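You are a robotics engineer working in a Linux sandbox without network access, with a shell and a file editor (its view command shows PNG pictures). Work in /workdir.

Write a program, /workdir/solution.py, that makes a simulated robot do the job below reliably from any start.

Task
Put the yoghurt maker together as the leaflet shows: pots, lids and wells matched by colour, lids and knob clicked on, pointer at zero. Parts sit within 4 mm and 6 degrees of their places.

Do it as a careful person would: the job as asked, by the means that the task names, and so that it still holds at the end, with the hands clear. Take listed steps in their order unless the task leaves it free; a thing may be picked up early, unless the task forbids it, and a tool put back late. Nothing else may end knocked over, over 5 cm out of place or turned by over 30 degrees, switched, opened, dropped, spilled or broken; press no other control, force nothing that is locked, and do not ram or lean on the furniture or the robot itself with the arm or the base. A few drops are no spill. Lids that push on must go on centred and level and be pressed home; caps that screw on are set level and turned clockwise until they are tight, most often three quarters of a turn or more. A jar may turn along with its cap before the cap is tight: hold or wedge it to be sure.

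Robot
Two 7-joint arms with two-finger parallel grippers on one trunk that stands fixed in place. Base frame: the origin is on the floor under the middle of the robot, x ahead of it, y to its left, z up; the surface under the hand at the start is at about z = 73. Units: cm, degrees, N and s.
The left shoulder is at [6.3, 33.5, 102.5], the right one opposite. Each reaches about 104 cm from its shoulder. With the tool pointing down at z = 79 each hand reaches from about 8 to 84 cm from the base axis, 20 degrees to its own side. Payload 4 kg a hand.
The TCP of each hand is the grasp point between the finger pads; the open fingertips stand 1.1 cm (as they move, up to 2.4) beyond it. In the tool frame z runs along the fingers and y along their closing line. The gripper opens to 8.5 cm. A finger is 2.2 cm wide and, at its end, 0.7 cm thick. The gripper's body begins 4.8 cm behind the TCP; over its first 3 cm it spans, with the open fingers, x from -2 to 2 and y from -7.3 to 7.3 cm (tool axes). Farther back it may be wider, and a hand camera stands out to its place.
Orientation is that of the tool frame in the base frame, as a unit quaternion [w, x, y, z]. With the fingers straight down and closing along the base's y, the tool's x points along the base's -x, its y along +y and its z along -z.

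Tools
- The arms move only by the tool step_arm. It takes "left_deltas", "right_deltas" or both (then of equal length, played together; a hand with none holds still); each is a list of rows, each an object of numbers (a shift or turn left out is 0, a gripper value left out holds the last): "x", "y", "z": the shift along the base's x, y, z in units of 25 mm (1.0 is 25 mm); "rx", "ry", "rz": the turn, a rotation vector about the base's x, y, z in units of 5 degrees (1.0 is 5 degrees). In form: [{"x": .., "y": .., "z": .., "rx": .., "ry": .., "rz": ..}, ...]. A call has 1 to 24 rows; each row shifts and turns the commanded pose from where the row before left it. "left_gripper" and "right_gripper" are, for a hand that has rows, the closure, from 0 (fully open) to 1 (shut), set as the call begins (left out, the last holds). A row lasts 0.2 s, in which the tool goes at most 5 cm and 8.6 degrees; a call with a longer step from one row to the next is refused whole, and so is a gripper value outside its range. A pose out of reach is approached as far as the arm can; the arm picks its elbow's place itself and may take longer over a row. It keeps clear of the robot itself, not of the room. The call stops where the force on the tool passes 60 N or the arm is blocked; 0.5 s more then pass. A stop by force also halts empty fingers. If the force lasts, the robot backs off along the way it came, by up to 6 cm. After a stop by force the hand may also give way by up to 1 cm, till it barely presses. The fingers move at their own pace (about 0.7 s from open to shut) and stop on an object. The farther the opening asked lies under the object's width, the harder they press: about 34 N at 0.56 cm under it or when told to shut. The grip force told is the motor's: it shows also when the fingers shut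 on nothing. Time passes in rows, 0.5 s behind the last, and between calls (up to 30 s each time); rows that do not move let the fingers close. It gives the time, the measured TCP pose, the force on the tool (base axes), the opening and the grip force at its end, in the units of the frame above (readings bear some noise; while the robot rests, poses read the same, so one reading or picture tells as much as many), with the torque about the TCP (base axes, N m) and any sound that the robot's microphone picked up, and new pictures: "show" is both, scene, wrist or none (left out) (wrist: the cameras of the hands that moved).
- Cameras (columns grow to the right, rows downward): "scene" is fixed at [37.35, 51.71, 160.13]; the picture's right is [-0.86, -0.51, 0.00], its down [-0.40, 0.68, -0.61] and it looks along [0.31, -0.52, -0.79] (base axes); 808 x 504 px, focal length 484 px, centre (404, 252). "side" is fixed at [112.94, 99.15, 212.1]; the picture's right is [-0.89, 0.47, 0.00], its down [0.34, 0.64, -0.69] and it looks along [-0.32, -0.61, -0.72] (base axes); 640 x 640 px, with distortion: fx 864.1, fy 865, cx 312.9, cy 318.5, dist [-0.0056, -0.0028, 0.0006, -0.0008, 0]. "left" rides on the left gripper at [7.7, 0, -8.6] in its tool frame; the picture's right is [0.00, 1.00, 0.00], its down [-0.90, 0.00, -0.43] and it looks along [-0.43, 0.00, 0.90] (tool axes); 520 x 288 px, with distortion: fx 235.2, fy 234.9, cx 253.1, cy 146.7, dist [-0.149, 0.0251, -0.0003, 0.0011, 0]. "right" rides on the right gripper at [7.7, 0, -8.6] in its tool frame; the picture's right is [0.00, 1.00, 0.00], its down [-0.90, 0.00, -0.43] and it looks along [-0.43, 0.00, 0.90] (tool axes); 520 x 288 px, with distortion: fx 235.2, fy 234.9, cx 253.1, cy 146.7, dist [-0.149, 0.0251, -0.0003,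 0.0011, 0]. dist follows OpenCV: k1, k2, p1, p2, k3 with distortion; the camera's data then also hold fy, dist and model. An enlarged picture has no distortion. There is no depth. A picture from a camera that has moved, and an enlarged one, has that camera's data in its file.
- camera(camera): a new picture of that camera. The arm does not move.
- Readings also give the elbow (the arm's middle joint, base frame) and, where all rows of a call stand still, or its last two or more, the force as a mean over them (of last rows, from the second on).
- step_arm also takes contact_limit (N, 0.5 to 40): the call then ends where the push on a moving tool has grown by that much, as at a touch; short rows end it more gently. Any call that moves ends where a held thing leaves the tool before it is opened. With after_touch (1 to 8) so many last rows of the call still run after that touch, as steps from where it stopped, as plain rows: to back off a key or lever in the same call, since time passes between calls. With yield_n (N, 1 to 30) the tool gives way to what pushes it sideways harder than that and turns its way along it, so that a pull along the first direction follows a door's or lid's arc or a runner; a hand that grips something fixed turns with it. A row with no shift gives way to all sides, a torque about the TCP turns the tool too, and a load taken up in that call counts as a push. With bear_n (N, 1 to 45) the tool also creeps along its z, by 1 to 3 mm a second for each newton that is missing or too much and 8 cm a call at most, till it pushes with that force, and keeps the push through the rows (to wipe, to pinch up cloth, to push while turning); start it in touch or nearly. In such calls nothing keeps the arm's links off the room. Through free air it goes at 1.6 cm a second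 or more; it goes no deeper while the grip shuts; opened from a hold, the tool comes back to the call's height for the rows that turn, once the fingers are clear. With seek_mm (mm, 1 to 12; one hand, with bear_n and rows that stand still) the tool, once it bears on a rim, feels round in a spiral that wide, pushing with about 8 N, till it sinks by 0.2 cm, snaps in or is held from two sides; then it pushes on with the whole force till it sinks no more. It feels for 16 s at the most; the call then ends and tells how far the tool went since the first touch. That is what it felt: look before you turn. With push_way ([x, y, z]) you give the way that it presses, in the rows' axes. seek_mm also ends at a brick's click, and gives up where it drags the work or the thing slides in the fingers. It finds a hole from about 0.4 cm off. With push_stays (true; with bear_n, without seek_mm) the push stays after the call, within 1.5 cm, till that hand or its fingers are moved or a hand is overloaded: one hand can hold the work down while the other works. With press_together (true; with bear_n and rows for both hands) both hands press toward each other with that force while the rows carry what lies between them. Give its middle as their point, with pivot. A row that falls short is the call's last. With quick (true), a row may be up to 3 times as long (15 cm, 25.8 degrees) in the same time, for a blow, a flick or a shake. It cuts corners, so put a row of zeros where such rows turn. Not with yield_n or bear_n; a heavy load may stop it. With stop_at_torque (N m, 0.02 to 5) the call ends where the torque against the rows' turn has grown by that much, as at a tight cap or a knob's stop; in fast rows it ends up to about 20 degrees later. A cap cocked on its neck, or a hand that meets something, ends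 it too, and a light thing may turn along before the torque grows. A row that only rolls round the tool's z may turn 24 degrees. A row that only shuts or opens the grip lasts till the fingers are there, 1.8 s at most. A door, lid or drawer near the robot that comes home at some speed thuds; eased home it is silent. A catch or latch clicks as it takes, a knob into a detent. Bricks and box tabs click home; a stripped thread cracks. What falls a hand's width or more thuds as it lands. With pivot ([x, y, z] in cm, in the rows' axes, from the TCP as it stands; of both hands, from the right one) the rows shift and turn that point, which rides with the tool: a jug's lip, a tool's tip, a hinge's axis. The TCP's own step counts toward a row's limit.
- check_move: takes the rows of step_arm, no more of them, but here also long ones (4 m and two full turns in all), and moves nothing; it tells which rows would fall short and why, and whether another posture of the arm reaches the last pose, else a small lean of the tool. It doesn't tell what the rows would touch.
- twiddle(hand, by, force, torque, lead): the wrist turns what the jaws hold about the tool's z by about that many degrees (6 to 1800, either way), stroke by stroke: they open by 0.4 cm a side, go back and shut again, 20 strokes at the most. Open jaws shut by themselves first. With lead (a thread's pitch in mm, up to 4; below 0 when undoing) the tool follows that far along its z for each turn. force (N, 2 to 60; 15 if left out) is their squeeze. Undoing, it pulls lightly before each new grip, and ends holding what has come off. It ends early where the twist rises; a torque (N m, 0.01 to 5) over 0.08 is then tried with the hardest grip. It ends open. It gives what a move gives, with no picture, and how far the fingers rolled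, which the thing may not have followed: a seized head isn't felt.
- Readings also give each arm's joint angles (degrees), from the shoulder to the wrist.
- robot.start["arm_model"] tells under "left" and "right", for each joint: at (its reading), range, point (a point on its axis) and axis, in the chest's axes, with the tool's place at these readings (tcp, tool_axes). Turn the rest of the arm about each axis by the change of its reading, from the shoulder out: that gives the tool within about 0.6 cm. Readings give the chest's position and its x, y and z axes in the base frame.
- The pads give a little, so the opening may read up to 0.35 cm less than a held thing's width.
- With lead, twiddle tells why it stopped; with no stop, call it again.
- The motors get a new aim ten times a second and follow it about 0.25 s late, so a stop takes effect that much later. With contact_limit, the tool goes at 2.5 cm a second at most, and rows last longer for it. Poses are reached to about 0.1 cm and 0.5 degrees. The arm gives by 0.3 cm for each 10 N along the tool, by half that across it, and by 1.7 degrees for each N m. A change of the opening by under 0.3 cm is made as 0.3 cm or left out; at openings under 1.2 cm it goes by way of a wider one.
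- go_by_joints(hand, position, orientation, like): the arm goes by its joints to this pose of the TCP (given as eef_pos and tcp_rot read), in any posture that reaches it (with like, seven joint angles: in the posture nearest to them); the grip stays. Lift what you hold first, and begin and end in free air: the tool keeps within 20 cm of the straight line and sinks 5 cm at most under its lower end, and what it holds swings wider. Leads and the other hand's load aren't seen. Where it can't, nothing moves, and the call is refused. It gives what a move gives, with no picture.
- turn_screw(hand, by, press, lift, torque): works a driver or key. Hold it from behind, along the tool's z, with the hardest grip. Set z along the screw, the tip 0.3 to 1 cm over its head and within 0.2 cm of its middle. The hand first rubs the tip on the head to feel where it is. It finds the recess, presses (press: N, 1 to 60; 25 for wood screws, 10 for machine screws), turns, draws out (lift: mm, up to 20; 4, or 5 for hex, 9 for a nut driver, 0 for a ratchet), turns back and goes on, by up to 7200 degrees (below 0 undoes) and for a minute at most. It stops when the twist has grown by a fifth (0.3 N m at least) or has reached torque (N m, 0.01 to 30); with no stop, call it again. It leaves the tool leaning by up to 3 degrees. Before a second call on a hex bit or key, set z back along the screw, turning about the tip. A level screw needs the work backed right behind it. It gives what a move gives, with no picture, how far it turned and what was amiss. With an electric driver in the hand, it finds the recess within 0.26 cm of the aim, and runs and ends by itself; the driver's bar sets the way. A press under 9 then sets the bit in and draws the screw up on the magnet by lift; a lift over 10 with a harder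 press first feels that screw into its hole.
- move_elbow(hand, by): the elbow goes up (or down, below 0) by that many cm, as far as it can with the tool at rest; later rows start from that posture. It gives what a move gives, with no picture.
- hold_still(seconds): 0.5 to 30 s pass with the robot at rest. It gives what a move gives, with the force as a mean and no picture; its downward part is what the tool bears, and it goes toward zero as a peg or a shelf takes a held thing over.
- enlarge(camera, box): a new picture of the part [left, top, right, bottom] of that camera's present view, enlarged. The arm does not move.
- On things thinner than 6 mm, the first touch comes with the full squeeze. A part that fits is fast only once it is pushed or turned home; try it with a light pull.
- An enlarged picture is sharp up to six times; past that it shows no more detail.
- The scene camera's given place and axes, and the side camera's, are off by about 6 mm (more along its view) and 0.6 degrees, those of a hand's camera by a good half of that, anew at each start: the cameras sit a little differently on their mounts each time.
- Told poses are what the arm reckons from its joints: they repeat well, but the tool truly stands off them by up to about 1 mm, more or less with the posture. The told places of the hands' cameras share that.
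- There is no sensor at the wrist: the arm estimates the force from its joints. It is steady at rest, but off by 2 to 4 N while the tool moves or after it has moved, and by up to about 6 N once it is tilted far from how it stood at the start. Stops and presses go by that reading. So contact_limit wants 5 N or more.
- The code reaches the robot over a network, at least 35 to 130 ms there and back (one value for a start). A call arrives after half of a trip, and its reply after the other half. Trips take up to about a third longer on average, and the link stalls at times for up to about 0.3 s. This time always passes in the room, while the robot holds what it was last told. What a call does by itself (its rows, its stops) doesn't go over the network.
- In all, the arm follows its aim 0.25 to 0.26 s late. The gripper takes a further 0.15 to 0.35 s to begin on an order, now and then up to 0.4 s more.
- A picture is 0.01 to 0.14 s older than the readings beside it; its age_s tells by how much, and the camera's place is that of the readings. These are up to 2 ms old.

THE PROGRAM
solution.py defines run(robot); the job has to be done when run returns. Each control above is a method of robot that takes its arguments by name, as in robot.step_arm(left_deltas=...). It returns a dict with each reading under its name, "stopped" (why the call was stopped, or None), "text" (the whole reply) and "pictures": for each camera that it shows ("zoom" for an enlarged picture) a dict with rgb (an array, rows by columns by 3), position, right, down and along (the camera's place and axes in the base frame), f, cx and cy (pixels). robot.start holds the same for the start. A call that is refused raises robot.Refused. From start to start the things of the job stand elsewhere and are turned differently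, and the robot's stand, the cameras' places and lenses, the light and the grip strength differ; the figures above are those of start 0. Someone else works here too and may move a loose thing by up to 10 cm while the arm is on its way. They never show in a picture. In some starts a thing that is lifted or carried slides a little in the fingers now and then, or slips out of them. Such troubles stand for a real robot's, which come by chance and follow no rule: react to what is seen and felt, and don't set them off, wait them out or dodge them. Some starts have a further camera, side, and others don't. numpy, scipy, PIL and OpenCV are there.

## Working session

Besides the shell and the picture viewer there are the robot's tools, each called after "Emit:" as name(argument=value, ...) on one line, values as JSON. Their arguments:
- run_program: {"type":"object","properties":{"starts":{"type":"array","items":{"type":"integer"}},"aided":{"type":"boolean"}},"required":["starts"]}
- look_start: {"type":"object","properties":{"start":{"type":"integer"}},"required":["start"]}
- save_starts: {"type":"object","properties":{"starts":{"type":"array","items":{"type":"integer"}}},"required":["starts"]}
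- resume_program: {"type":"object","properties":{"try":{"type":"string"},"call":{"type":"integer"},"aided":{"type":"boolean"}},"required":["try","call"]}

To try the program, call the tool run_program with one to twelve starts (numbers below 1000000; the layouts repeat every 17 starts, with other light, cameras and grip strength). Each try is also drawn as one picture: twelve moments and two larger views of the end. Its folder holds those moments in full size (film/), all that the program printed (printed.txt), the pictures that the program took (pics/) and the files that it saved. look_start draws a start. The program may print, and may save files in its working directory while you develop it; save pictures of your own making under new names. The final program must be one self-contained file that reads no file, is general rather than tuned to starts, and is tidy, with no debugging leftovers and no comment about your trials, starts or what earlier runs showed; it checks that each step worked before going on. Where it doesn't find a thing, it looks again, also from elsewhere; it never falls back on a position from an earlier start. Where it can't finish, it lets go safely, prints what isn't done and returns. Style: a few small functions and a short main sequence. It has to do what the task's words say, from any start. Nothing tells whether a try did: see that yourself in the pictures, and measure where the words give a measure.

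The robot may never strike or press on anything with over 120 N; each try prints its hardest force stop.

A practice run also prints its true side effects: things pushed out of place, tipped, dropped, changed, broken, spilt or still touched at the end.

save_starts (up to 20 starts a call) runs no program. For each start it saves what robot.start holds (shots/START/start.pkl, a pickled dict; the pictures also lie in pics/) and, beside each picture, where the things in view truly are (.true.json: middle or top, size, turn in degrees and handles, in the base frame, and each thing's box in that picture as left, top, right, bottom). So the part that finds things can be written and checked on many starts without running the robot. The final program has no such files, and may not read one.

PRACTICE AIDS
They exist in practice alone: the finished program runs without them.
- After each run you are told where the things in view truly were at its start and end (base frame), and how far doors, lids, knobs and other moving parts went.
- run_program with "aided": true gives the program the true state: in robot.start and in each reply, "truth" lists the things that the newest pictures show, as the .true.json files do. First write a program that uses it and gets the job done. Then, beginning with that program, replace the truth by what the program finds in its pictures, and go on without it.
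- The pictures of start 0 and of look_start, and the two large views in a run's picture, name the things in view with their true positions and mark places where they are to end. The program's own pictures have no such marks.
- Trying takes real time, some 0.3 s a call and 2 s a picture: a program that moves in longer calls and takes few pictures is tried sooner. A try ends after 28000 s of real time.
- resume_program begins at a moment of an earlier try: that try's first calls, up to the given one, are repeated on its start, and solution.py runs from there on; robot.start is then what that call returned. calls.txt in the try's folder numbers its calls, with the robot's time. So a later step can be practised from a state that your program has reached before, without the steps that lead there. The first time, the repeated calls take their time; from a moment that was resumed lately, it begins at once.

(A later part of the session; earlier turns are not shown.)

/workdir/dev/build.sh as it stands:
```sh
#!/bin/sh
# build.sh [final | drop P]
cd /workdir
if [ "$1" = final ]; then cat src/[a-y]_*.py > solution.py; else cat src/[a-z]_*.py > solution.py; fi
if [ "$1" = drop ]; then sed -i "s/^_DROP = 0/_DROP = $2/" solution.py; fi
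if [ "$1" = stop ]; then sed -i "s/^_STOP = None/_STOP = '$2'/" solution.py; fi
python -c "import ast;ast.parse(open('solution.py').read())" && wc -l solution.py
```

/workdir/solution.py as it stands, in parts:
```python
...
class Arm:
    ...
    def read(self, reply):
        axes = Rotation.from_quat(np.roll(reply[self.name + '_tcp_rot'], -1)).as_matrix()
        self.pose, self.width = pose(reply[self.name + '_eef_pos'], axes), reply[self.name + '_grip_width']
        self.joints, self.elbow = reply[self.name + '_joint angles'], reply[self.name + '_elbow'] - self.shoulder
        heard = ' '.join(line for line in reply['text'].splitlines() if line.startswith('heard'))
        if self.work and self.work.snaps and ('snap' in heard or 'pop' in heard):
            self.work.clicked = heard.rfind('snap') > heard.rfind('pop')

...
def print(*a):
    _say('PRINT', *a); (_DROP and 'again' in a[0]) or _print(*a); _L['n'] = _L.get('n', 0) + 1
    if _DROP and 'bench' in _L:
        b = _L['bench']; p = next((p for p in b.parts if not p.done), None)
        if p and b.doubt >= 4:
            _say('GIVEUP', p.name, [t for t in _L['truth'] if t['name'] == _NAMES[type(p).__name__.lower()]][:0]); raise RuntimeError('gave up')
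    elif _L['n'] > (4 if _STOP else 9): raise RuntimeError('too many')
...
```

Emit:
run_program(starts=[18,20,23,27,29,30], aided=true)

```text
start 18: the program ran to its end; ended at 1670 s after 1085 calls; force stops 0; side effects: none; picture: runs/046_start18/film.png
truly, at the start (base frame, cm): yoghurt pot middle [75.3, -18.0, 76.4], turned -150.0 degrees; yoghurt pot middle [61.8, -35.1, 77.9], turned -84.0 degrees; yoghurt pot middle [66.8, -12.6, 77.9], turned 108.0 degrees; yoghurt pot middle [56.5, -14.5, 77.9], turned -90.0 degrees; yoghurt pot middle [56.5, -23.0, 77.9], turned -90.0 degrees; yoghurt pot middle [70.8, -33.1, 77.9], turned -135.0 degrees; clear cover middle [51.1, 44.9, 79.7], turned -80.0 degrees; pot lid middle [50.1, 23.9, 75.2], turned 77.0 degrees; pot lid middle [46.5, -14.5, 75.2], turned -90.0 degrees; pot lid middle [46.5, -23.0, 75.2], turned -90.0 degrees; pot lid middle [58.3, 24.7, 75.2], turned -90.0 degrees; pot lid middle [66.9, 32.3, 75.2], turned -92.0 degrees; pot lid middle [50.8, -35.6, 75.2], turned 64.0 degrees; timer knob middle [43.8, 22.1, 75.4], turned 178.0 degrees; yoghurt maker base middle [56.1, 5.5, 76.7], turned -90.0 degrees; yoghurt maker board middle [55.0, 5.5, 73.7], turned -90.0 degrees
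truly, at the end (base frame, cm): yoghurt pot middle [62.3, 13.5, 80.5], turned -64.0 degrees; yoghurt pot middle [62.4, 5.6, 80.5], turned -22.0 degrees; yoghurt pot middle [62.4, -2.4, 80.5], turned 92.0 degrees; yoghurt pot middle [54.6, 13.5, 80.5], turned -89.0 degrees; yoghurt pot middle [54.6, 5.5, 80.5], turned -89.0 degrees; yoghurt pot middle [54.6, -2.4, 80.5], turned -105.0 degrees; clear cover middle [58.5, 5.6, 82.3], turned -89.0 degrees; pot lid middle [62.3, 13.5, 83.7], turned -46.0 degrees; pot lid middle [62.4, 5.6, 83.5], turned -89.0 degrees; pot lid middle [62.4, -2.4, 83.5], turned -88.0 degrees; pot lid middle [54.6, 13.5, 83.5], turned 164.0 degrees; pot lid middle [54.6, 5.5, 83.5], turned -138.0 degrees; pot lid middle [54.6, -2.4, 83.5], turned 110.0 degrees; timer knob middle [46.9, -2.0, 78.1], turned -90.0 degrees
The yoghurt maker is put together.

start 20: the program ran to its end; ended at 1161 s after 775 calls; force stops 0; side effects: none; picture: runs/046_start20/film.png
truly, at the start (base frame, cm): yoghurt pot middle [60.5, -23.0, 77.9], turned -90.0 degrees; yoghurt pot middle [50.6, -35.6, 77.9], turned 93.0 degrees; yoghurt pot middle [60.5, -14.5, 77.9], turned -90.0 degrees; yoghurt pot middle [51.5, -14.5, 77.9], turned -90.0 degrees; yoghurt pot middle [51.5, -23.0, 77.9], turned -90.0 degrees; yoghurt pot middle [60.7, -34.8, 77.9], turned -143.0 degrees; clear cover middle [54.3, 48.3, 79.7], turned 106.0 degrees; pot lid middle [44.4, 24.7, 75.2], turned -90.0 degrees; pot lid middle [39.5, -13.7, 75.2], turned 50.0 degrees; pot lid middle [36.9, -23.8, 75.2], turned 33.0 degrees; pot lid middle [53.3, 24.7, 75.2], turned -90.0 degrees; pot lid middle [62.2, 24.7, 75.2], turned -90.0 degrees; pot lid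 middle [39.1, -33.4, 75.2], turned -46.0 degrees; timer knob middle [34.5, 10.4, 75.4], turned -87.0 degrees; yoghurt maker base middle [51.1, 5.5, 76.7], turned -90.0 degrees; yoghurt maker board middle [50.0, 5.5, 73.7], turned -90.0 degrees
truly, at the end (base frame, cm): yoghurt pot middle [57.4, 13.4, 80.5], turned -60.0 degrees; yoghurt pot middle [57.4, 5.6, 80.5], turned 153.0 degrees; yoghurt pot middle [57.4, -2.5, 80.5], turned -104.0 degrees; yoghurt pot middle [49.6, 13.5, 80.5], turned -75.0 degrees; yoghurt pot middle [49.6, 5.6, 80.5], turned -90.0 degrees; yoghurt pot middle [49.6, -2.5, 80.5], turned -161.0 degrees; clear cover middle [53.6, 5.5, 82.3], turned 90.0 degrees; pot lid middle [57.4, 13.4, 83.5], turned -104.0 degrees; pot lid middle [57.4, 5.6, 83.5], turned 63.0 degrees; pot lid middle [57.4, -2.5, 83.5], turned 124.0 degrees; pot lid middle [49.6, 13.5, 83.5], turned -46.0 degrees; pot lid middle [49.6, 5.6, 83.5], turned 1.0 degrees; pot lid middle [49.6, -2.5, 83.5], turned -1.0 degrees; timer knob middle [41.9, -2.0, 78.1], turned -90.0 degrees
The yoghurt maker is put together.

start 23: the program ran to its end; ended at 1482 s after 1012 calls; force stops 0; side effects: yog knob on the floor; picture: runs/046_start23/film.png
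truly, at the start (base frame, cm): yoghurt pot middle [64.8, -23.2, 77.9], turned 84.0 degrees; yoghurt pot middle [52.3, -34.9, 77.9], turned 120.0 degrees; yoghurt pot middle [69.5, -8.9, 76.4], turned 53.0 degrees; yoghurt pot middle [51.5, -14.5, 77.9], turned -90.0 degrees; yoghurt pot middle [51.5, -23.0, 77.9], turned -90.0 degrees; yoghurt pot middle [63.0, -32.7, 77.9], turned 46.0 degrees; clear cover middle [51.2, 41.3, 79.7], turned -178.0 degrees; pot lid middle [44.4, 24.7, 75.2], turned -90.0 degrees; pot lid middle [41.5, -14.5, 75.2], turned -90.0 degrees; pot lid middle [41.5, -23.0, 75.2], turned -90.0 degrees; pot lid middle [54.1, 25.9, 75.2], turned -17.0 degrees; pot lid middle [62.2, 24.7, 75.2], turned -90.0 degrees; pot lid middle [43.0, -31.2, 75.2], turned 38.0 degrees; timer knob middle [33.6, 30.1, 75.4], turned 17.0 degrees; yoghurt maker base middle [51.1, 5.5, 76.7], turned -90.0 degrees; yoghurt maker board middle [50.0, 5.5, 73.7], turned -90.0 degrees
truly, at the end (base frame, cm): yoghurt pot middle [57.4, 13.5, 80.5], turned 114.0 degrees; yoghurt pot middle [57.4, 5.5, 80.5], turned 180.0 degrees; yoghurt pot middle [57.4, -2.4, 80.5], turned 23.0 degrees; yoghurt pot middle [49.6, 13.6, 80.5], turned -75.0 degrees; yoghurt pot middle [49.6, 5.6, 80.5], turned -105.0 degrees; yoghurt pot middle [49.6, -2.4, 80.5], turned 76.0 degrees; clear cover middle [51.4, 41.5, 79.7], turned -178.0 degrees; pot lid middle [57.4, 13.5, 83.5], turned -121.0 degrees; pot lid middle [57.4, 5.5, 83.5], turned -121.0 degrees; pot lid middle [57.4, -2.4, 83.5], turned -88.0 degrees; pot lid middle [49.6, 13.6, 83.5], turned -22.0 degrees; pot lid middle [49.6, 5.6, 83.5], turned -178.0 degrees; pot lid middle [49.6, -2.4, 83.5], turned 139.0 degrees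; timer knob middle [11.1, 73.4, 0.9], turned 12.0 degrees; yoghurt maker base middle [51.1, 5.5, 76.7], turned -90.0 degrees; yoghurt maker board middle [50.0, 5.5, 73.7], turned -90.0 degrees
                                                ^^^^^^^^^^^^^^^^^^^^^^^^^^^^^
RuntimeError: gave up

start 27: the program ran to its end; ended at 1482 s after 962 calls; force stops 0; side effects: none; picture: runs/046_start27/film.png
truly, at the start (base frame, cm): yoghurt pot middle [79.8, -20.5, 77.9], turned 28.0 degrees; yoghurt pot middle [66.5, -26.5, 77.9], turned -90.0 degrees; yoghurt pot middle [77.6, -7.4, 77.9], turned 105.0 degrees; yoghurt pot middle [66.5, -9.5, 77.9], turned -90.0 degrees; yoghurt pot middle [68.0, -18.3, 77.9], turned -72.0 degrees; yoghurt pot middle [75.2, -31.3, 77.9], turned 16.0 degrees; clear cover middle [67.1, 53.1, 79.7], turned 139.0 degrees; pot lid middle [56.1, 31.8, 75.2], turned 17.0 degrees; pot lid middle [56.5, -9.5, 75.2], turned -90.0 degrees; pot lid middle [56.5, -18.0, 75.2], turned -90.0 degrees; pot lid middle [68.1, 31.8, 75.2], turned 66.0 degrees; pot lid middle [78.0, 32.6, 75.2], turned 103.0 degrees; pot lid middle [54.8, -33.3, 74.9], turned 167.0 degrees; timer knob middle [50.3, 22.1, 75.4], turned -24.0 degrees; yoghurt maker base middle [66.1, 10.5, 76.7], turned -90.0 degrees; yoghurt maker board middle [65.0, 10.5, 73.7], turned -90.0 degrees
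truly, at the end (base frame, cm): yoghurt pot middle [72.5, 18.4, 80.5], turned 103.0 degrees; yoghurt pot middle [72.4, 10.4, 80.5], turned 15.0 degrees; yoghurt pot middle [72.4, 2.5, 80.5], turned 106.0 degrees; yoghurt pot middle [64.6, 18.5, 80.5], turned -105.0 degrees; yoghurt pot middle [64.6, 10.5, 80.5], turned -72.0 degrees; yoghurt pot middle [64.7, 2.5, 80.5], turned 45.0 degrees; clear cover middle [68.5, 10.4, 82.3], turned 91.0 degrees; pot lid middle [72.5, 18.4, 83.5], turned 15.0 degrees; pot lid middle [72.4, 10.4, 83.5], turned -75.0 degrees; pot lid middle [72.4, 2.5, 83.5], turned -134.0 degrees; pot lid middle [64.6, 18.5, 83.5], turned -5.0 degrees; pot lid middle [64.6, 10.5, 83.5], turned 57.0 degrees; pot lid middle [64.7, 2.5, 83.5], turned -72.0 degrees; timer knob middle [56.9, 3.0, 78.1], turned -90.0 degrees
The yoghurt maker is put together.

start 29: the program ran to its end; ended at 1510 s after 1001 calls; force stops 0; side effects: none; picture: runs/046_start29/film.png
truly, at the start (base frame, cm): yoghurt pot middle [81.8, -33.0, 76.4], turned 147.0 degrees; yoghurt pot middle [61.5, -41.5, 77.9], turned -90.0 degrees; yoghurt pot middle [79.2, -22.4, 76.4], turned -68.0 degrees; yoghurt pot middle [61.5, -24.5, 77.9], turned -90.0 degrees; yoghurt pot middle [61.5, -33.0, 77.9], turned -90.0 degrees; yoghurt pot middle [74.3, -41.6, 77.9], turned -46.0 degrees; clear cover middle [60.2, 39.4, 79.6], turned -41.0 degrees; pot lid middle [46.9, 16.5, 75.2], turned 101.0 degrees; pot lid middle [51.5, -24.5, 75.2], turned -90.0 degrees; pot lid middle [51.5, -33.0, 75.2], turned -90.0 degrees; pot lid middle [63.3, 14.7, 75.2], turned -90.0 degrees; pot lid middle [72.2, 14.7, 75.2], turned -90.0 degrees; pot lid middle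 [51.5, -41.5, 75.2], turned -90.0 degrees; timer knob middle [44.4, -0.2, 75.4], turned 52.0 degrees; yoghurt maker base middle [61.1, -4.5, 76.7], turned -90.0 degrees; yoghurt maker board middle [60.0, -4.5, 73.7], turned -90.0 degrees
truly, at the end (base frame, cm): yoghurt pot middle [67.4, 3.6, 80.5], turned -161.0 degrees; yoghurt pot middle [67.5, -4.4, 80.5], turned 1.0 degrees; yoghurt pot middle [67.4, -12.4, 80.5], turned -22.0 degrees; yoghurt pot middle [59.6, 3.6, 80.5], turned -45.0 degrees; yoghurt pot middle [59.7, -4.5, 80.5], turned -91.0 degrees; yoghurt pot middle [59.6, -12.4, 80.5], turned -16.0 degrees; clear cover middle [63.6, -4.5, 82.3], turned -90.0 degrees; pot lid middle [67.4, 3.6, 83.5], turned 156.0 degrees; pot lid middle [67.5, -4.4, 83.5], turned 15.0 degrees; pot lid middle [67.4, -12.4, 83.5], turned 15.0 degrees; pot lid middle [59.6, 3.6, 83.5], turned -91.0 degrees; pot lid middle [59.7, -4.5, 83.5], turned -89.0 degrees; pot lid middle [59.6, -12.4, 83.5], turned -28.0 degrees; timer knob middle [51.9, -12.0, 78.1], turned -89.0 degrees
The yoghurt maker is put together.

start 30: the program ran to its end; ended at 1608 s after 1025 calls; force stops 0; side effects: none; picture: runs/046_start30/film.png
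truly, at the start (base frame, cm): yoghurt pot middle [70.9, -19.1, 77.9], turned 122.0 degrees; yoghurt pot middle [56.5, -31.5, 77.9], turned -90.0 degrees; yoghurt pot middle [74.7, -8.6, 77.0], turned 73.0 degrees; yoghurt pot middle [56.5, -14.5, 77.9], turned -90.0 degrees; yoghurt pot middle [56.7, -21.8, 77.9], turned -18.0 degrees; yoghurt pot middle [65.9, -34.3, 77.9], turned 117.0 degrees; clear cover middle [59.9, 38.5, 79.7], turned -179.0 degrees; pot lid middle [49.4, 24.7, 75.2], turned -90.0 degrees; pot lid middle [46.5, -14.5, 75.2], turned -90.0 degrees; pot lid middle [46.5, -23.0, 75.2], turned -90.0 degrees; pot lid middle [58.3, 24.7, 75.2], turned -90.0 degrees; pot lid middle [67.2, 24.7, 75.2], turned -90.0 degrees; pot lid middle [46.5, -31.5, 75.2], turned -90.0 degrees; timer knob middle [36.6, 15.6, 74.5], turned -91.0 degrees; yoghurt maker base middle [56.1, 5.5, 76.7], turned -90.0 degrees; yoghurt maker board middle [55.0, 5.5, 73.7], turned -90.0 degrees
truly, at the end (base frame, cm): yoghurt pot middle [62.5, 13.5, 80.5], turned 143.0 degrees; yoghurt pot middle [62.5, 5.5, 80.5], turned 4.0 degrees; yoghurt pot middle [62.4, -2.4, 80.5], turned 163.0 degrees; yoghurt pot middle [54.7, 13.6, 80.5], turned -93.0 degrees; yoghurt pot middle [54.7, 5.5, 80.5], turned -32.0 degrees; yoghurt pot middle [54.6, -2.5, 80.5], turned 132.0 degrees; clear cover middle [58.7, 5.6, 82.3], turned -90.0 degrees; pot lid middle [62.5, 13.5, 83.5], turned -62.0 degrees; pot lid middle [62.5, 5.5, 83.5], turned -89.0 degrees; pot lid middle [62.4, -2.4, 83.5], turned -87.0 degrees; pot lid middle [54.7, 13.6, 83.5], turned 152.0 degrees; pot lid middle [54.7, 5.5, 83.5], turned -76.0 degrees; pot lid middle [54.6, -2.5, 83.5], turned -46.0 degrees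; timer knob middle [46.9, -2.0, 78.1], turned -90.0 degrees
The yoghurt maker is put together.
```

```bash
cd /workdir; grep -c DROP runs/046*/log.txt; grep -h RAISED runs/046*/log.txt | grep -v slipped | cut -c1-120; awk '/inspect knob/{f=1} f{print}' runs/046_start23/log.txt | head -12 | cut -c1-170
```

```text
runs/046_start18/log.txt:8
runs/046_start20/log.txt:3
runs/046_start23/log.txt:6
runs/046_start27/log.txt:6
runs/046_start29/log.txt:7
runs/046_start30/log.txt:6
[901  1347] inspect knob RAISED Setback('it is not in sight') best 0.00
[933  1391] inspect knob RAISED Setback('it is not in sight') best 0.00
[967  1438] inspect knob RAISED Setback('it is not in sight') best 0.00
[1000  1482] inspect knob RAISED Setback('it is not in sight') best 0.00
[101   151] pick green pot RAISED Setback('it has moved') best 0.15
[858  1300] inspect knob at [33.5, 30.2, 75.4] err [-0.05, 0.05, 0.0] tilt 0.0/0 yawerr -0.0 seat  best 0.57 cpu 0.9
[858  1300] plan knob left direct lean [-10.0, 17.0] yaw -60 cpu 1.1
[867  1317] pick knob at [33.5, 30.2, 75.4] err [-0.05, 0.05, 0.0] tilt 0.0/0 yawerr -0.0 w 3.0 shift [0.04, -0.03] best 0.58 cpu 0.1
[868  1317] DROP knob [33.64, 29.8, 89.41] 4
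[868  1321] seat knob RAISED Setback('it slipped out of the fingers') best 0.00
[868  1321] PRINT knob: it slipped out of the fingers; looking again
[901  1347] survey  knob None; cover ([51.4, 41.6, 84.0], 1) maker [53.51, 5.61, 79.0] best 0.73 cpu 17.5
[901  1347] inspect knob RAISED Setback('it is not in sight') best 0.00
[901  1347] PRINT knob: it is not in sight; looking again
[933  1391] survey  knob None; cover ([51.4, 41.6, 84.0], 2) maker [53.51, 5.61, 79.0] best 0.70 cpu 17.1
[933  1391] inspect knob RAISED Setback('it is not in sight') best 0.00
[933  1391] PRINT knob: it is not in sight; looking again
```

```bash
cd /workdir && dev/build.sh final && wc -l solution.py && python -c "import ast,sys; ast.parse(open('solution.py').read()); print('ok')" && cat solution.py | sed -n 1,420p
```

```text
1131 solution.py
1131 solution.py
ok
"""Puts the yoghurt maker together: pots and lids row by row, then the timer knob, then the clear cover.

Lengths are cm and angles degrees. A pose is a 4 x 4 matrix in the robot's base frame. A part's own z runs from its
foot to its top, and the knob's own x runs along its pointer. The maker's own frame lies in the middle of its tray.
"""
import collections
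import contextlib
import itertools

import cv2
import numpy as np
from scipy import ndimage, spatial
from scipy.spatial.transform import Rotation

UP = np.array([0.0, 0.0, 1.0])
FLIP = np.diag([1.0, -1, -1, 1])
TABLE, BOARD, TRAY, CLEAR = 73.0, 74.5, 79.0, 86.5
# In the maker's own frame: its board, deck and tray as boxes, the table's near edge, the wall and the leaflet's foot.
BLOCKS = np.array([[(-19.9, -43, -20), (13.1, 43, BOARD - TRAY)], [(-14.1, -13.3, -20), (9.5, 13.3, -1.9)],
                   [(-8.2, -12, -20), (8.2, 12, 0)]])
EDGE, WALL, LEAFLET = -24.0, -63.0, (15.0, -11.0)
WELLS = {'green': (3.9, -8, 0), 'yellow': (3.9, 0, 0), 'red': (3.9, 8, 0),
         'purple': (-3.9, -8, 0), 'orange': (-3.9, 0, 0), 'blue': (-3.9, 8, 0)}
WELL_RIM, SHAFT = 3.15, (-11.5, -7.5, 0)
# The range of hues and the least saturation.
PAINTS = {'red': (-15, 17, .45), 'orange': (17, 34, .54), 'yellow': (35, 66, .4),
          'green': (66, 135, .27), 'blue': (195, 252, .24), 'purple': (258, 345, .22)}


class Setback(Exception):
    """A step didn't work out; the part is to be looked for and tried again."""


# ---------------------------------------------------------------- geometry

def unit(v):
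    return v / np.maximum(np.linalg.norm(v, axis=-1, keepdims=True), 1e-9)


def angle(a, b):
    return np.degrees(np.arccos(np.clip(np.sum(unit(a) * unit(b), -1), -1, 1)))


def heading(degrees):
    a = np.radians(degrees)
    return np.stack([np.cos(a), np.sin(a), 0 * a], -1)


def bearing(v):
    return np.degrees(np.arctan2(v[..., 1], v[..., 0]))


def wrap(degrees):
    return (degrees + 180) % 360 - 180


def turn(degrees):
    return Rotation.from_rotvec(degrees, degrees=True).as_matrix()


def swing(a, b):
    """The least rotation that takes direction a to direction b."""
    return turn(unit(np.cross(a, b) + [1e-8, 0, 0]) * angle(a, b))


def pose(position=(0, 0, 0), axes=np.eye(3)):
    T = np.eye(4)
    T[:3, :3], T[:3, 3] = axes, position
    return T


def apply(T, points):
    return points @ T[:3, :3].T + T[:3, 3]


def local(T, points):
    return (points - T[:3, 3]) @ T[:3, :3]


def raised(T, height):
    return pose(height * UP) @ T


def spin(degrees):
    return pose(axes=turn(degrees * UP))


def spins(step):
    return np.array([spin(degrees) for degrees in range(0, 360, step)])


def lattice(*axes):
    return np.stack(np.meshgrid(*axes, indexing='ij'), -1).reshape(-1, len(axes))


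def box_distance(points, box):
    beyond = np.abs(points - box.mean(0)) - (box[1] - box[0]) / 2
    return np.linalg.norm(np.maximum(beyond, 0), axis=-1)


def score(candidate):
    return candidate[0]


def finger_reach(width):
    """How far the fingertips stand beyond the TCP."""
    return np.interp(width, [3, 5.7, 7.5, 8.5], [2.4, 1.95, 1.5, 1.1])


def hand_boxes(width):
    """The hand as boxes (two opposite corners each) in the tool frame; the first six are the fingers."""
    tip, gap = finger_reach(width), width / 2
    finger = [((-1.1, gap, tip - .7), (1.1, gap + .7, tip)), ((-1.1, gap, tip - 4), (1.1, gap + 1.35, tip - .7)),
              ((-1.5, gap, -9.4), (1.5, gap + 3.2, tip - 4.2))]
    body = [((-2, -7, -9.4), (2, 7, -7)), ((-2, -4.3, -10), (2, 4.3, -4.8)), ((-3.6, -3.6, -32), (3.6, 3.6, -10)),
            ((-5.5, -1.5, -12), (-3, 1.5, -8.5)), ((3.5, -1.4, -12.5), (9.8, 1.4, -8.5)),
            ((3.5, -5, -16.6), (7.7, 5, -14))]
    return np.array([np.array(box) * [1, side, 1] for box in finger for side in (1, -1)] + body)


# ---------------------------------------------------------------- seeing

# What a fit may change: each row is a shift and a turn in the thing's own axes.
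FREE = np.eye(6)
FLAT, AXIAL, SHIFTS, TURNS = FREE[[0, 1, 5]], FREE[:5], FREE[:3], FREE[3:]
GRID = lattice(np.arange(20, 95, .5), np.arange(-75, 75, .5), [0]).reshape(150, 300, 3)


def likeness(rgb, paint):
    """How much each pixel looks like the paint; 'any' keeps all three colours, for edges of any kind."""
    hue, saturation, value = cv2.split(cv2.cvtColor(rgb, cv2.COLOR_RGB2HSV))
    if paint in PAINTS:
        first, last, least = PAINTS[paint]
        glare = np.clip((value - .8) / .15, 0, 1)  # overexposure yellows and pales a colour
        inside = (last - first) / 2 - np.abs(wrap(hue - 7 * glare - (first + last) / 2))
        return np.clip(.5 + inside / 4, 0, 1) * np.clip(.5 + (saturation * (1 + .4 * glare) - least) / .14, 0, 1)
    if paint == 'slate':
        blueness = (rgb[..., 2] - rgb[..., :2].max(2)) / (value + .1)
        return np.clip([.4 + 8 * blueness, (.55 - saturation) * 10, (.85 - value) * 5], 0, 1).prod(0)
    gain = max(5, 1.8 / (rgb.mean() + .02))
    return {'white': gain * rgb.min(2), 'dark': 1 - rgb.min(2), 'any': gain * rgb}[paint]


class View:
    """A picture of a hand camera, with the place that it was taken from."""

    def __init__(self, arm, picture):
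        self.arm, self.picture, self.maps = arm, picture, {}
        axes = np.stack([picture[key] for key in ('right', 'down', 'along')], 1)
        self.told = pose(picture['position'], Rotation.from_matrix(axes).as_matrix())
        fingers = np.zeros(picture['rgb'].shape[:2], np.uint8)
        for box in hand_boxes(arm.width)[:6]:
            corners = self.project(apply(arm.pose, lattice(*box.T)))
            cv2.fillConvexPoly(fingers, cv2.convexHull(np.clip(corners, -5000, 5000).astype(np.int32)), 1)
        self.hidden = cv2.dilate(fingers, np.ones((7, 7))) > 0

    @property
    def pose(self):
        return self.told @ self.arm.mount

    def project(self, points):
        p, seen = self.picture, local(self.pose, points)
        x, y = np.moveaxis(seen[..., :2] / np.maximum(seen[..., 2:], .1), -1, 0)
        k1, k2, p1, p2, k3 = p.get('dist', np.zeros(5))
        r2 = x * x + y * y
        scale = 1 + r2 * (k1 + r2 * (k2 + r2 * k3))
        x, y = x * scale + 2 * p1 * x * y + p2 * (r2 + 2 * x * x), y * scale + p1 * (r2 + 2 * y * y) + 2 * p2 * x * y
        return np.stack([p['f'] * x + p['cx'], p.get('fy', p['f']) * y + p['cy']], -1) - .5

    def sample(self, paint, points):
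        """The likeness to the paint at these points; nan where they are out of sight."""
        key = (paint, *self.arm.white)
        if key not in self.maps:
            rgb = cv2.GaussianBlur((self.picture['rgb'] / 255 / self.arm.white).astype(np.float32), (0, 0), .7)
            self.maps[key] = likeness(rgb, paint).astype(np.float32)
            self.maps[key][self.hidden] = np.nan
        shape = points.shape[:-1] + self.maps[key].shape[2:]
        if not len(points):
            return np.zeros(shape)
        at = self.project(points).astype(np.float32).reshape(len(points), -1, 2)
        return cv2.remap(self.maps[key], at, None, cv2.INTER_LINEAR, borderValue=(np.nan,) * 3).reshape(shape)


def mean_seen(values, axis=0, doubt=.5):
    return np.nansum(values, axis) / (np.isfinite(values).sum(axis) + doubt)


def pixel_size(views, T):
    return np.median([np.linalg.norm(view.pose[:3, 3] - T[:3, 3]) / view.picture['f'] for view in views])


def overhead(views, paint, z):
    """The paint as if seen from above on a plane at this height."""
    return mean_seen(np.array([view.sample(paint, GRID + z * UP) for view in views]))


def across(T, eye, points, tangents, outward):
    """Outline points given in a thing's own frame, and their outward normals as seen from the eye."""
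    normals = unit(np.cross(tangents, points - local(T, eye)))
    return apply(T, points), normals * np.sign(np.sum(normals * outward, 1))[:, None] @ T[:3, :3].T


def rings(radius, centres):
    """The outline of level rings, as a function of the pose and the eye; a radius below 0 makes it face inward."""
    radial = np.tile(heading(np.arange(0, 360, 15.0)), (len(centres), 1))
    points = np.repeat(centres, 24, 0) + radius * radial
    return lambda T, eye: across(T, eye, points, np.cross(UP, radial), radial)


def find_edges(view, paint, points, normals, reach):
    """Looks across the expected outline; gives the points in sight, how far off the edge lies and how clear it is."""
    offsets = np.linspace(-1.5, 1.5, 31) * reach
    profile = view.sample(paint, points[:, None] + offsets[:, None] * normals[:, None])
    step = np.array([1, 2, 3, 3, 2, 0, -2, -3, -3, -2, -1]) / 11
    drop = ndimage.correlate1d(profile, step, axis=1, mode='nearest')
    drop = np.linalg.norm(drop, axis=2) if drop.ndim > 2 else drop
    seen, drop = np.isfinite(drop[:, 15]), np.nan_to_num(drop)
    best = 5 + np.argmax((drop * (1 - .4 * (offsets / reach) ** 2))[:, 5:-5], 1)
    before, peak, after = (drop[np.arange(len(best)), best + k] for k in (-1, 0, 1))
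    shift = np.clip((after - before) / np.maximum(4 * peak - 2 * before - 2 * after, 1e-6), -.5, .5)
    return points[seen], normals[seen], (offsets[best] + shift * reach / 10)[seen], np.clip(peak, 0, 1)[seen]


def nudge(T, step):
    """The pose shifted and turned (by radians) in its own axes."""
    return T @ pose(step[:3], Rotation.from_rotvec(step[3:]).as_matrix())


def slopes(T, points, normals):
    normals = normals @ T[:3, :3]
    return np.hstack([normals, np.cross(local(T, points), normals)])


def basis_in(T, shifts, turns=()):
    """A basis for fit from directions in the base frame."""
    return np.array([[*way @ T[:3, :3], 0, 0, 0] for way in shifts] + [[0, 0, 0, *way @ T[:3, :3]] for way in turns])


def fit(T, outline, paint, views, reaches, basis, calibrate=False):
    """Moves a pose within the basis till its outline lies on the pictures' edges; gives the match (0 to 1) and it."""
    for reach in reaches:
        found = []
        for view in views:
            points, normals, offset, clear = find_edges(view, paint, *outline(T, view.pose[:3, 3]), reach)
            rows = np.hstack([slopes(T, points, normals) @ basis.T, -calibrate * slopes(view.pose, points, normals)])
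            found.append((rows, offset, clear))
        rows, offset, clear = map(np.concatenate, zip(*found))
        if len(rows) < 12:
            return 0.0, T
        step = np.zeros(rows.shape[1])
        for scale in (1, .5, .3, .3):
            weighted = rows.T * (clear / (1 + ((offset - rows @ step) / (scale * reach)) ** 2)) ** 2
            step = np.linalg.solve(weighted @ rows + .1 * np.eye(len(step)), weighted @ offset)
        T = nudge(T, step[:-6] @ basis)
        views[0].arm.mount = nudge(views[0].arm.mount, step[-6:])
    return float(np.mean(clear * (np.abs(offset - rows @ step) < reach / 2))), T


def fit_wells(maker, views, calibrate=False):
    outline = rings(WELL_RIM, list(WELLS.values()))
    return fit(maker, outline, 'dark', views, (1, .8, .6, .4, .3, .2, .2, .2), FLAT, calibrate)


def find_maker(views):
    """Searches the pictures for the six coloured wells; gives the maker's pose."""
    ring = np.abs(np.hypot(*np.mgrid[-9:10, -9:10]) / 2 - 2.75) < .5
    kernel = ring / ring.sum() - ~ring / (~ring).sum()
    ringed = {paint: np.maximum(cv2.filter2D(overhead(views, paint, TRAY), -1, kernel), 0) ** .5 for paint in WELLS}
    best = (0, 0, 0)
    for yaw in range(-180, 180, 4):
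        match = np.mean([np.roll(ringed[paint], np.round(-2 * turn(yaw * UP) @ well)[:2].astype(int), (0, 1))
                         for paint, well in WELLS.items()], 0)
        best = max(best, (match.max(), match.argmax(), yaw))
    if best[0] < .2:
        raise Setback('the maker is not in sight')
    return fit_wells(pose(GRID.reshape(-1, 3)[best[1]] + TRAY * UP) @ spin(best[2]), views)[1]


def calibrate(arm, maker, views):
    """Learns from the tray how the arm's camera sits and tints; gives the maker's pose."""
    match, maker = fit_wells(maker, views, calibrate=True)
    if match < .06:
        arm.mount = np.eye(4)
        raise Setback('the wells are not clearly seen')
    blank = apply(maker, lattice([-.5, 0, .5], np.arange(-10, 10.1, .5), [0]))
    colours = np.vstack([cv2.remap(view.picture['rgb'], view.project(blank).astype(np.float32)[None], None, 1)[0]
                         for view in views])
    colours = colours[(colours.min(1) > 60) & (colours.max(1) < 250)]
    if len(colours) > 30:
        arm.white = np.median(colours / colours.mean(1, keepdims=True), 0)
    return maker


# ---------------------------------------------------------------- the parts

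class Part:
    """A round part: pose is where it was last seen, seat is its place in the maker's frame."""
    radius = half = foot = bevel = shoulder = 0  # half its height, and how far under its middle it stands
    symmetry, snaps, hollow = 15, False, False
    vividness = .5  # how much its paint counts beside its edges when it is looked for
    leeway, slack = .55, .9  # how far aside it may be seen when seated, and how far above its seat it may be felt

    def __init__(self, paint, seat, under=None):
        self.paint, self.seat, self.under, self.opening = paint, seat, under, 2 * self.radius + 1.4
        self.name = (paint + ' ') * (paint in PAINTS) + type(self).__name__.lower()
        self.pose, self.misses, self.clicked, self.done = None, [], False, False

    def lose(self, reason):
        """Notes that the part isn't where it was thought to be."""
        self.misses.append(self.pose[:3, 3])
        self.pose = None
        raise Setback(reason)

    def lowest(self, centre, axis):
        return centre[..., 2] - self.half * np.abs(axis[..., 2]) - self.radius * np.hypot(axis[..., 0], axis[..., 1])

    def distance(self, points):
        """How far the points are from the part and from the room under it."""
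        points = local(self.pose, np.maximum(points, [-np.inf, -np.inf, self.pose[2, 3]]))
        aside, along = np.hypot(points[..., 0], points[..., 1]) - self.radius, np.abs(points[..., 2]) - self.half
        return np.hypot(np.maximum(aside, 0), np.maximum(along, 0))

    def clashes(self, T, other):
        """Whether this pose would put the part into the room that the other one takes."""
        if other.pose is None or other is self.under:
            return False
        x, y, z = (T - other.pose)[:3, 3]
        return np.hypot(x, y) < .7 * (self.radius + other.radius) and abs(z) < .9 * (self.half + other.half)

    def grip(self, slant):
        """The tool's pose in the part's frame, with the fingers closing along y and slanting from the part's axis."""
        axes = turn([0, slant, 0]) @ FLIP[:3, :3]
        sin, end = np.sin(np.radians(slant)), 1 if abs(slant) < 100 else -1
        if self.hollow:
            level, aside, beyond = 1.4, 0, 1.8
        elif abs(sin) > .8:
            level, aside, beyond = 0, 0, 1.0
        else:
            aside, beyond = np.clip(1.4 * sin, -.7, .7), 0
            level = .3 - self.half + (1.1 - abs(aside)) * abs(sin)
        return pose(end * level * UP - axes @ [end * aside, 0, finger_reach(2 * self.radius) - beyond], axes)

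    def outline(self, T, eye, painted=False):
        """The edges that the eye sees, or only those where the paint ends."""
        radial, spot = heading(np.arange(0, 360, 7.5)), local(T, eye)
        near, pieces = radial @ spot > self.radius, []
        for end in (1, -1):
            facing, mouth = end * spot[2] > self.half, painted and self.hollow and end > 0
            arc = radial[near if mouth or not facing else ~near | (not painted)]
            points = arc * (self.radius - self.bevel) + end * self.half * UP
            pieces.append((points, np.cross(UP, arc), 0 * arc + UP if mouth else arc))
        if self.hollow and not painted:
            arc = radial[near]
            pieces.append((arc * (self.radius - self.bevel / 2) + self.shoulder * UP, np.cross(UP, arc), arc))
        if near.any():
            aside = np.degrees(np.arccos(self.radius / np.hypot(*spot[:2])))
            levels = np.tile(np.linspace(-.85, .85, int(5 * self.half)) * self.half, 2)[:, None]
            sides = np.repeat(heading(bearing(spot) + np.array([aside, -aside])), len(levels) // 2, 0)
            radii = self.radius - self.bevel * (levels > self.shoulder)
            pieces.append((sides * radii + levels * UP, 0 * sides + UP, sides))
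        return across(T, eye, *map(np.vstack, zip(*pieces)))

    def overlap(self, centres, axes, views):
        """For each centre and axis: how well the part's painted shape covers that paint in the pictures, 0 to 1."""
        window = lattice(*[np.linspace(-1.7, 1.7, 16) * self.radius] * 2, [0])
        both, either = np.zeros((len(centres), len(axes))), 20
        for view in views:
            facing = swing(UP, view.pose[:3, 3] - centres.mean(0))
            paint = view.sample(self.paint, centres[:, None] + window @ facing.T)
            tilted = axes @ facing
            way, cos = heading(bearing(tilted)), tilted[:, 2:]
            along, aside, end = way @ window.T, np.cross(UP, way) @ window.T, self.half * np.sqrt(np.abs(1 - cos ** 2))
            bulge = np.sqrt(np.maximum(self.radius ** 2 - aside ** 2, 0))
            shape = (bulge > 0) & (np.abs(along) < end + np.abs(cos) * bulge)
            if self.hollow:
                shape &= np.abs(along - end) > cos * bulge
            shape, seen, paint = shape.T.astype(np.float32), np.isfinite(paint), np.nan_to_num(paint)
            both, either = both + paint @ shape, either + paint @ (1 - shape) + seen @ shape
        return both / either

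    def fit_edges(self, T, views, basis):
        reaches = np.maximum([.5, .4, .3, .25, .2, .15, .15], 2.5 * pixel_size(views, T))
        return fit(T, self.outline, 'any', views, reaches, basis)

    def polish(self, T, views, basis=AXIAL):
        """Fits the outline to edges of any kind; gives a score (0 to 1) that weighs the paint too, and the pose."""
        match, T = self.fit_edges(T, views, basis)
        return match * self.overlap(T[None, :3, 3], T[None, :3, 2], views).item() ** self.vividness, T

    def refine(self, T, views):
        """Draws a rough pose to the paint, then polishes it."""
        _, T = fit(T, lambda T, eye: self.outline(T, eye, True), self.paint, views,
                   np.array([.4, .3, .25, .2]) * self.radius, AXIAL if self.paint in PAINTS else SHIFTS)
        return self.polish(T, views)

    def search(self, views, region):
        """The poses in which the part may lie within this region of the grid, each with its score."""
        seen = overhead(views, self.paint, BOARD + self.half)
        patch = ndimage.gaussian_filter(seen, 1.2 * self.radius) - ndimage.gaussian_filter(seen, 4 * self.radius)
        peaks = (patch == ndimage.maximum_filter(patch, 9)) & (patch > .02) & region
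        return self.search_near(views, GRID[peaks][np.argsort(-patch[peaks])[:6]])

    def search_near(self, views, spots):
        around = heading(np.arange(0, 360, 30))
        axes = unit(np.vstack([UP, -UP, around, around[::2] + 2 * UP, around[1::2] + .8 * UP]))
        shifts, guesses = lattice(*[np.linspace(-1, 1, 7) * self.radius] * 2, np.arange(TABLE + .7, 84, .75)), []
        for spot in spots:
            centres = spot * [1, 1, 0] + shifts
            near = [view for view in views if np.isfinite(view.sample(self.paint, centres[::20])).any()]
            scores = self.overlap(centres, axes, near) * (self.lowest(centres[:, None], axes) > TABLE - .5)
            for rank, axis in enumerate([0, *np.argsort(-scores.max(0))[:6]] if near else []):
                T = pose(centres[scores[:, axis].argmax()], swing(UP, axes[axis]))
                guesses.append((scores[:, axis].max() - .04 * rank, T, near))
        return [self.refine(T, near) for _, T, near in sorted(guesses, key=score, reverse=True)[:8]]

    def measure(self, views):
        """The score and the exact pose from close pictures of the place where the part was seen."""
        polished = [self.polish(self.pose, views, basis) for basis in (SHIFTS, AXIAL)]
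        match, T = max(*polished, self.refine(self.pose, views), key=score)
        match, T = max([(match + .03, T), *self.search_near(views, [self.pose[:3, 3]])], key=score)
```

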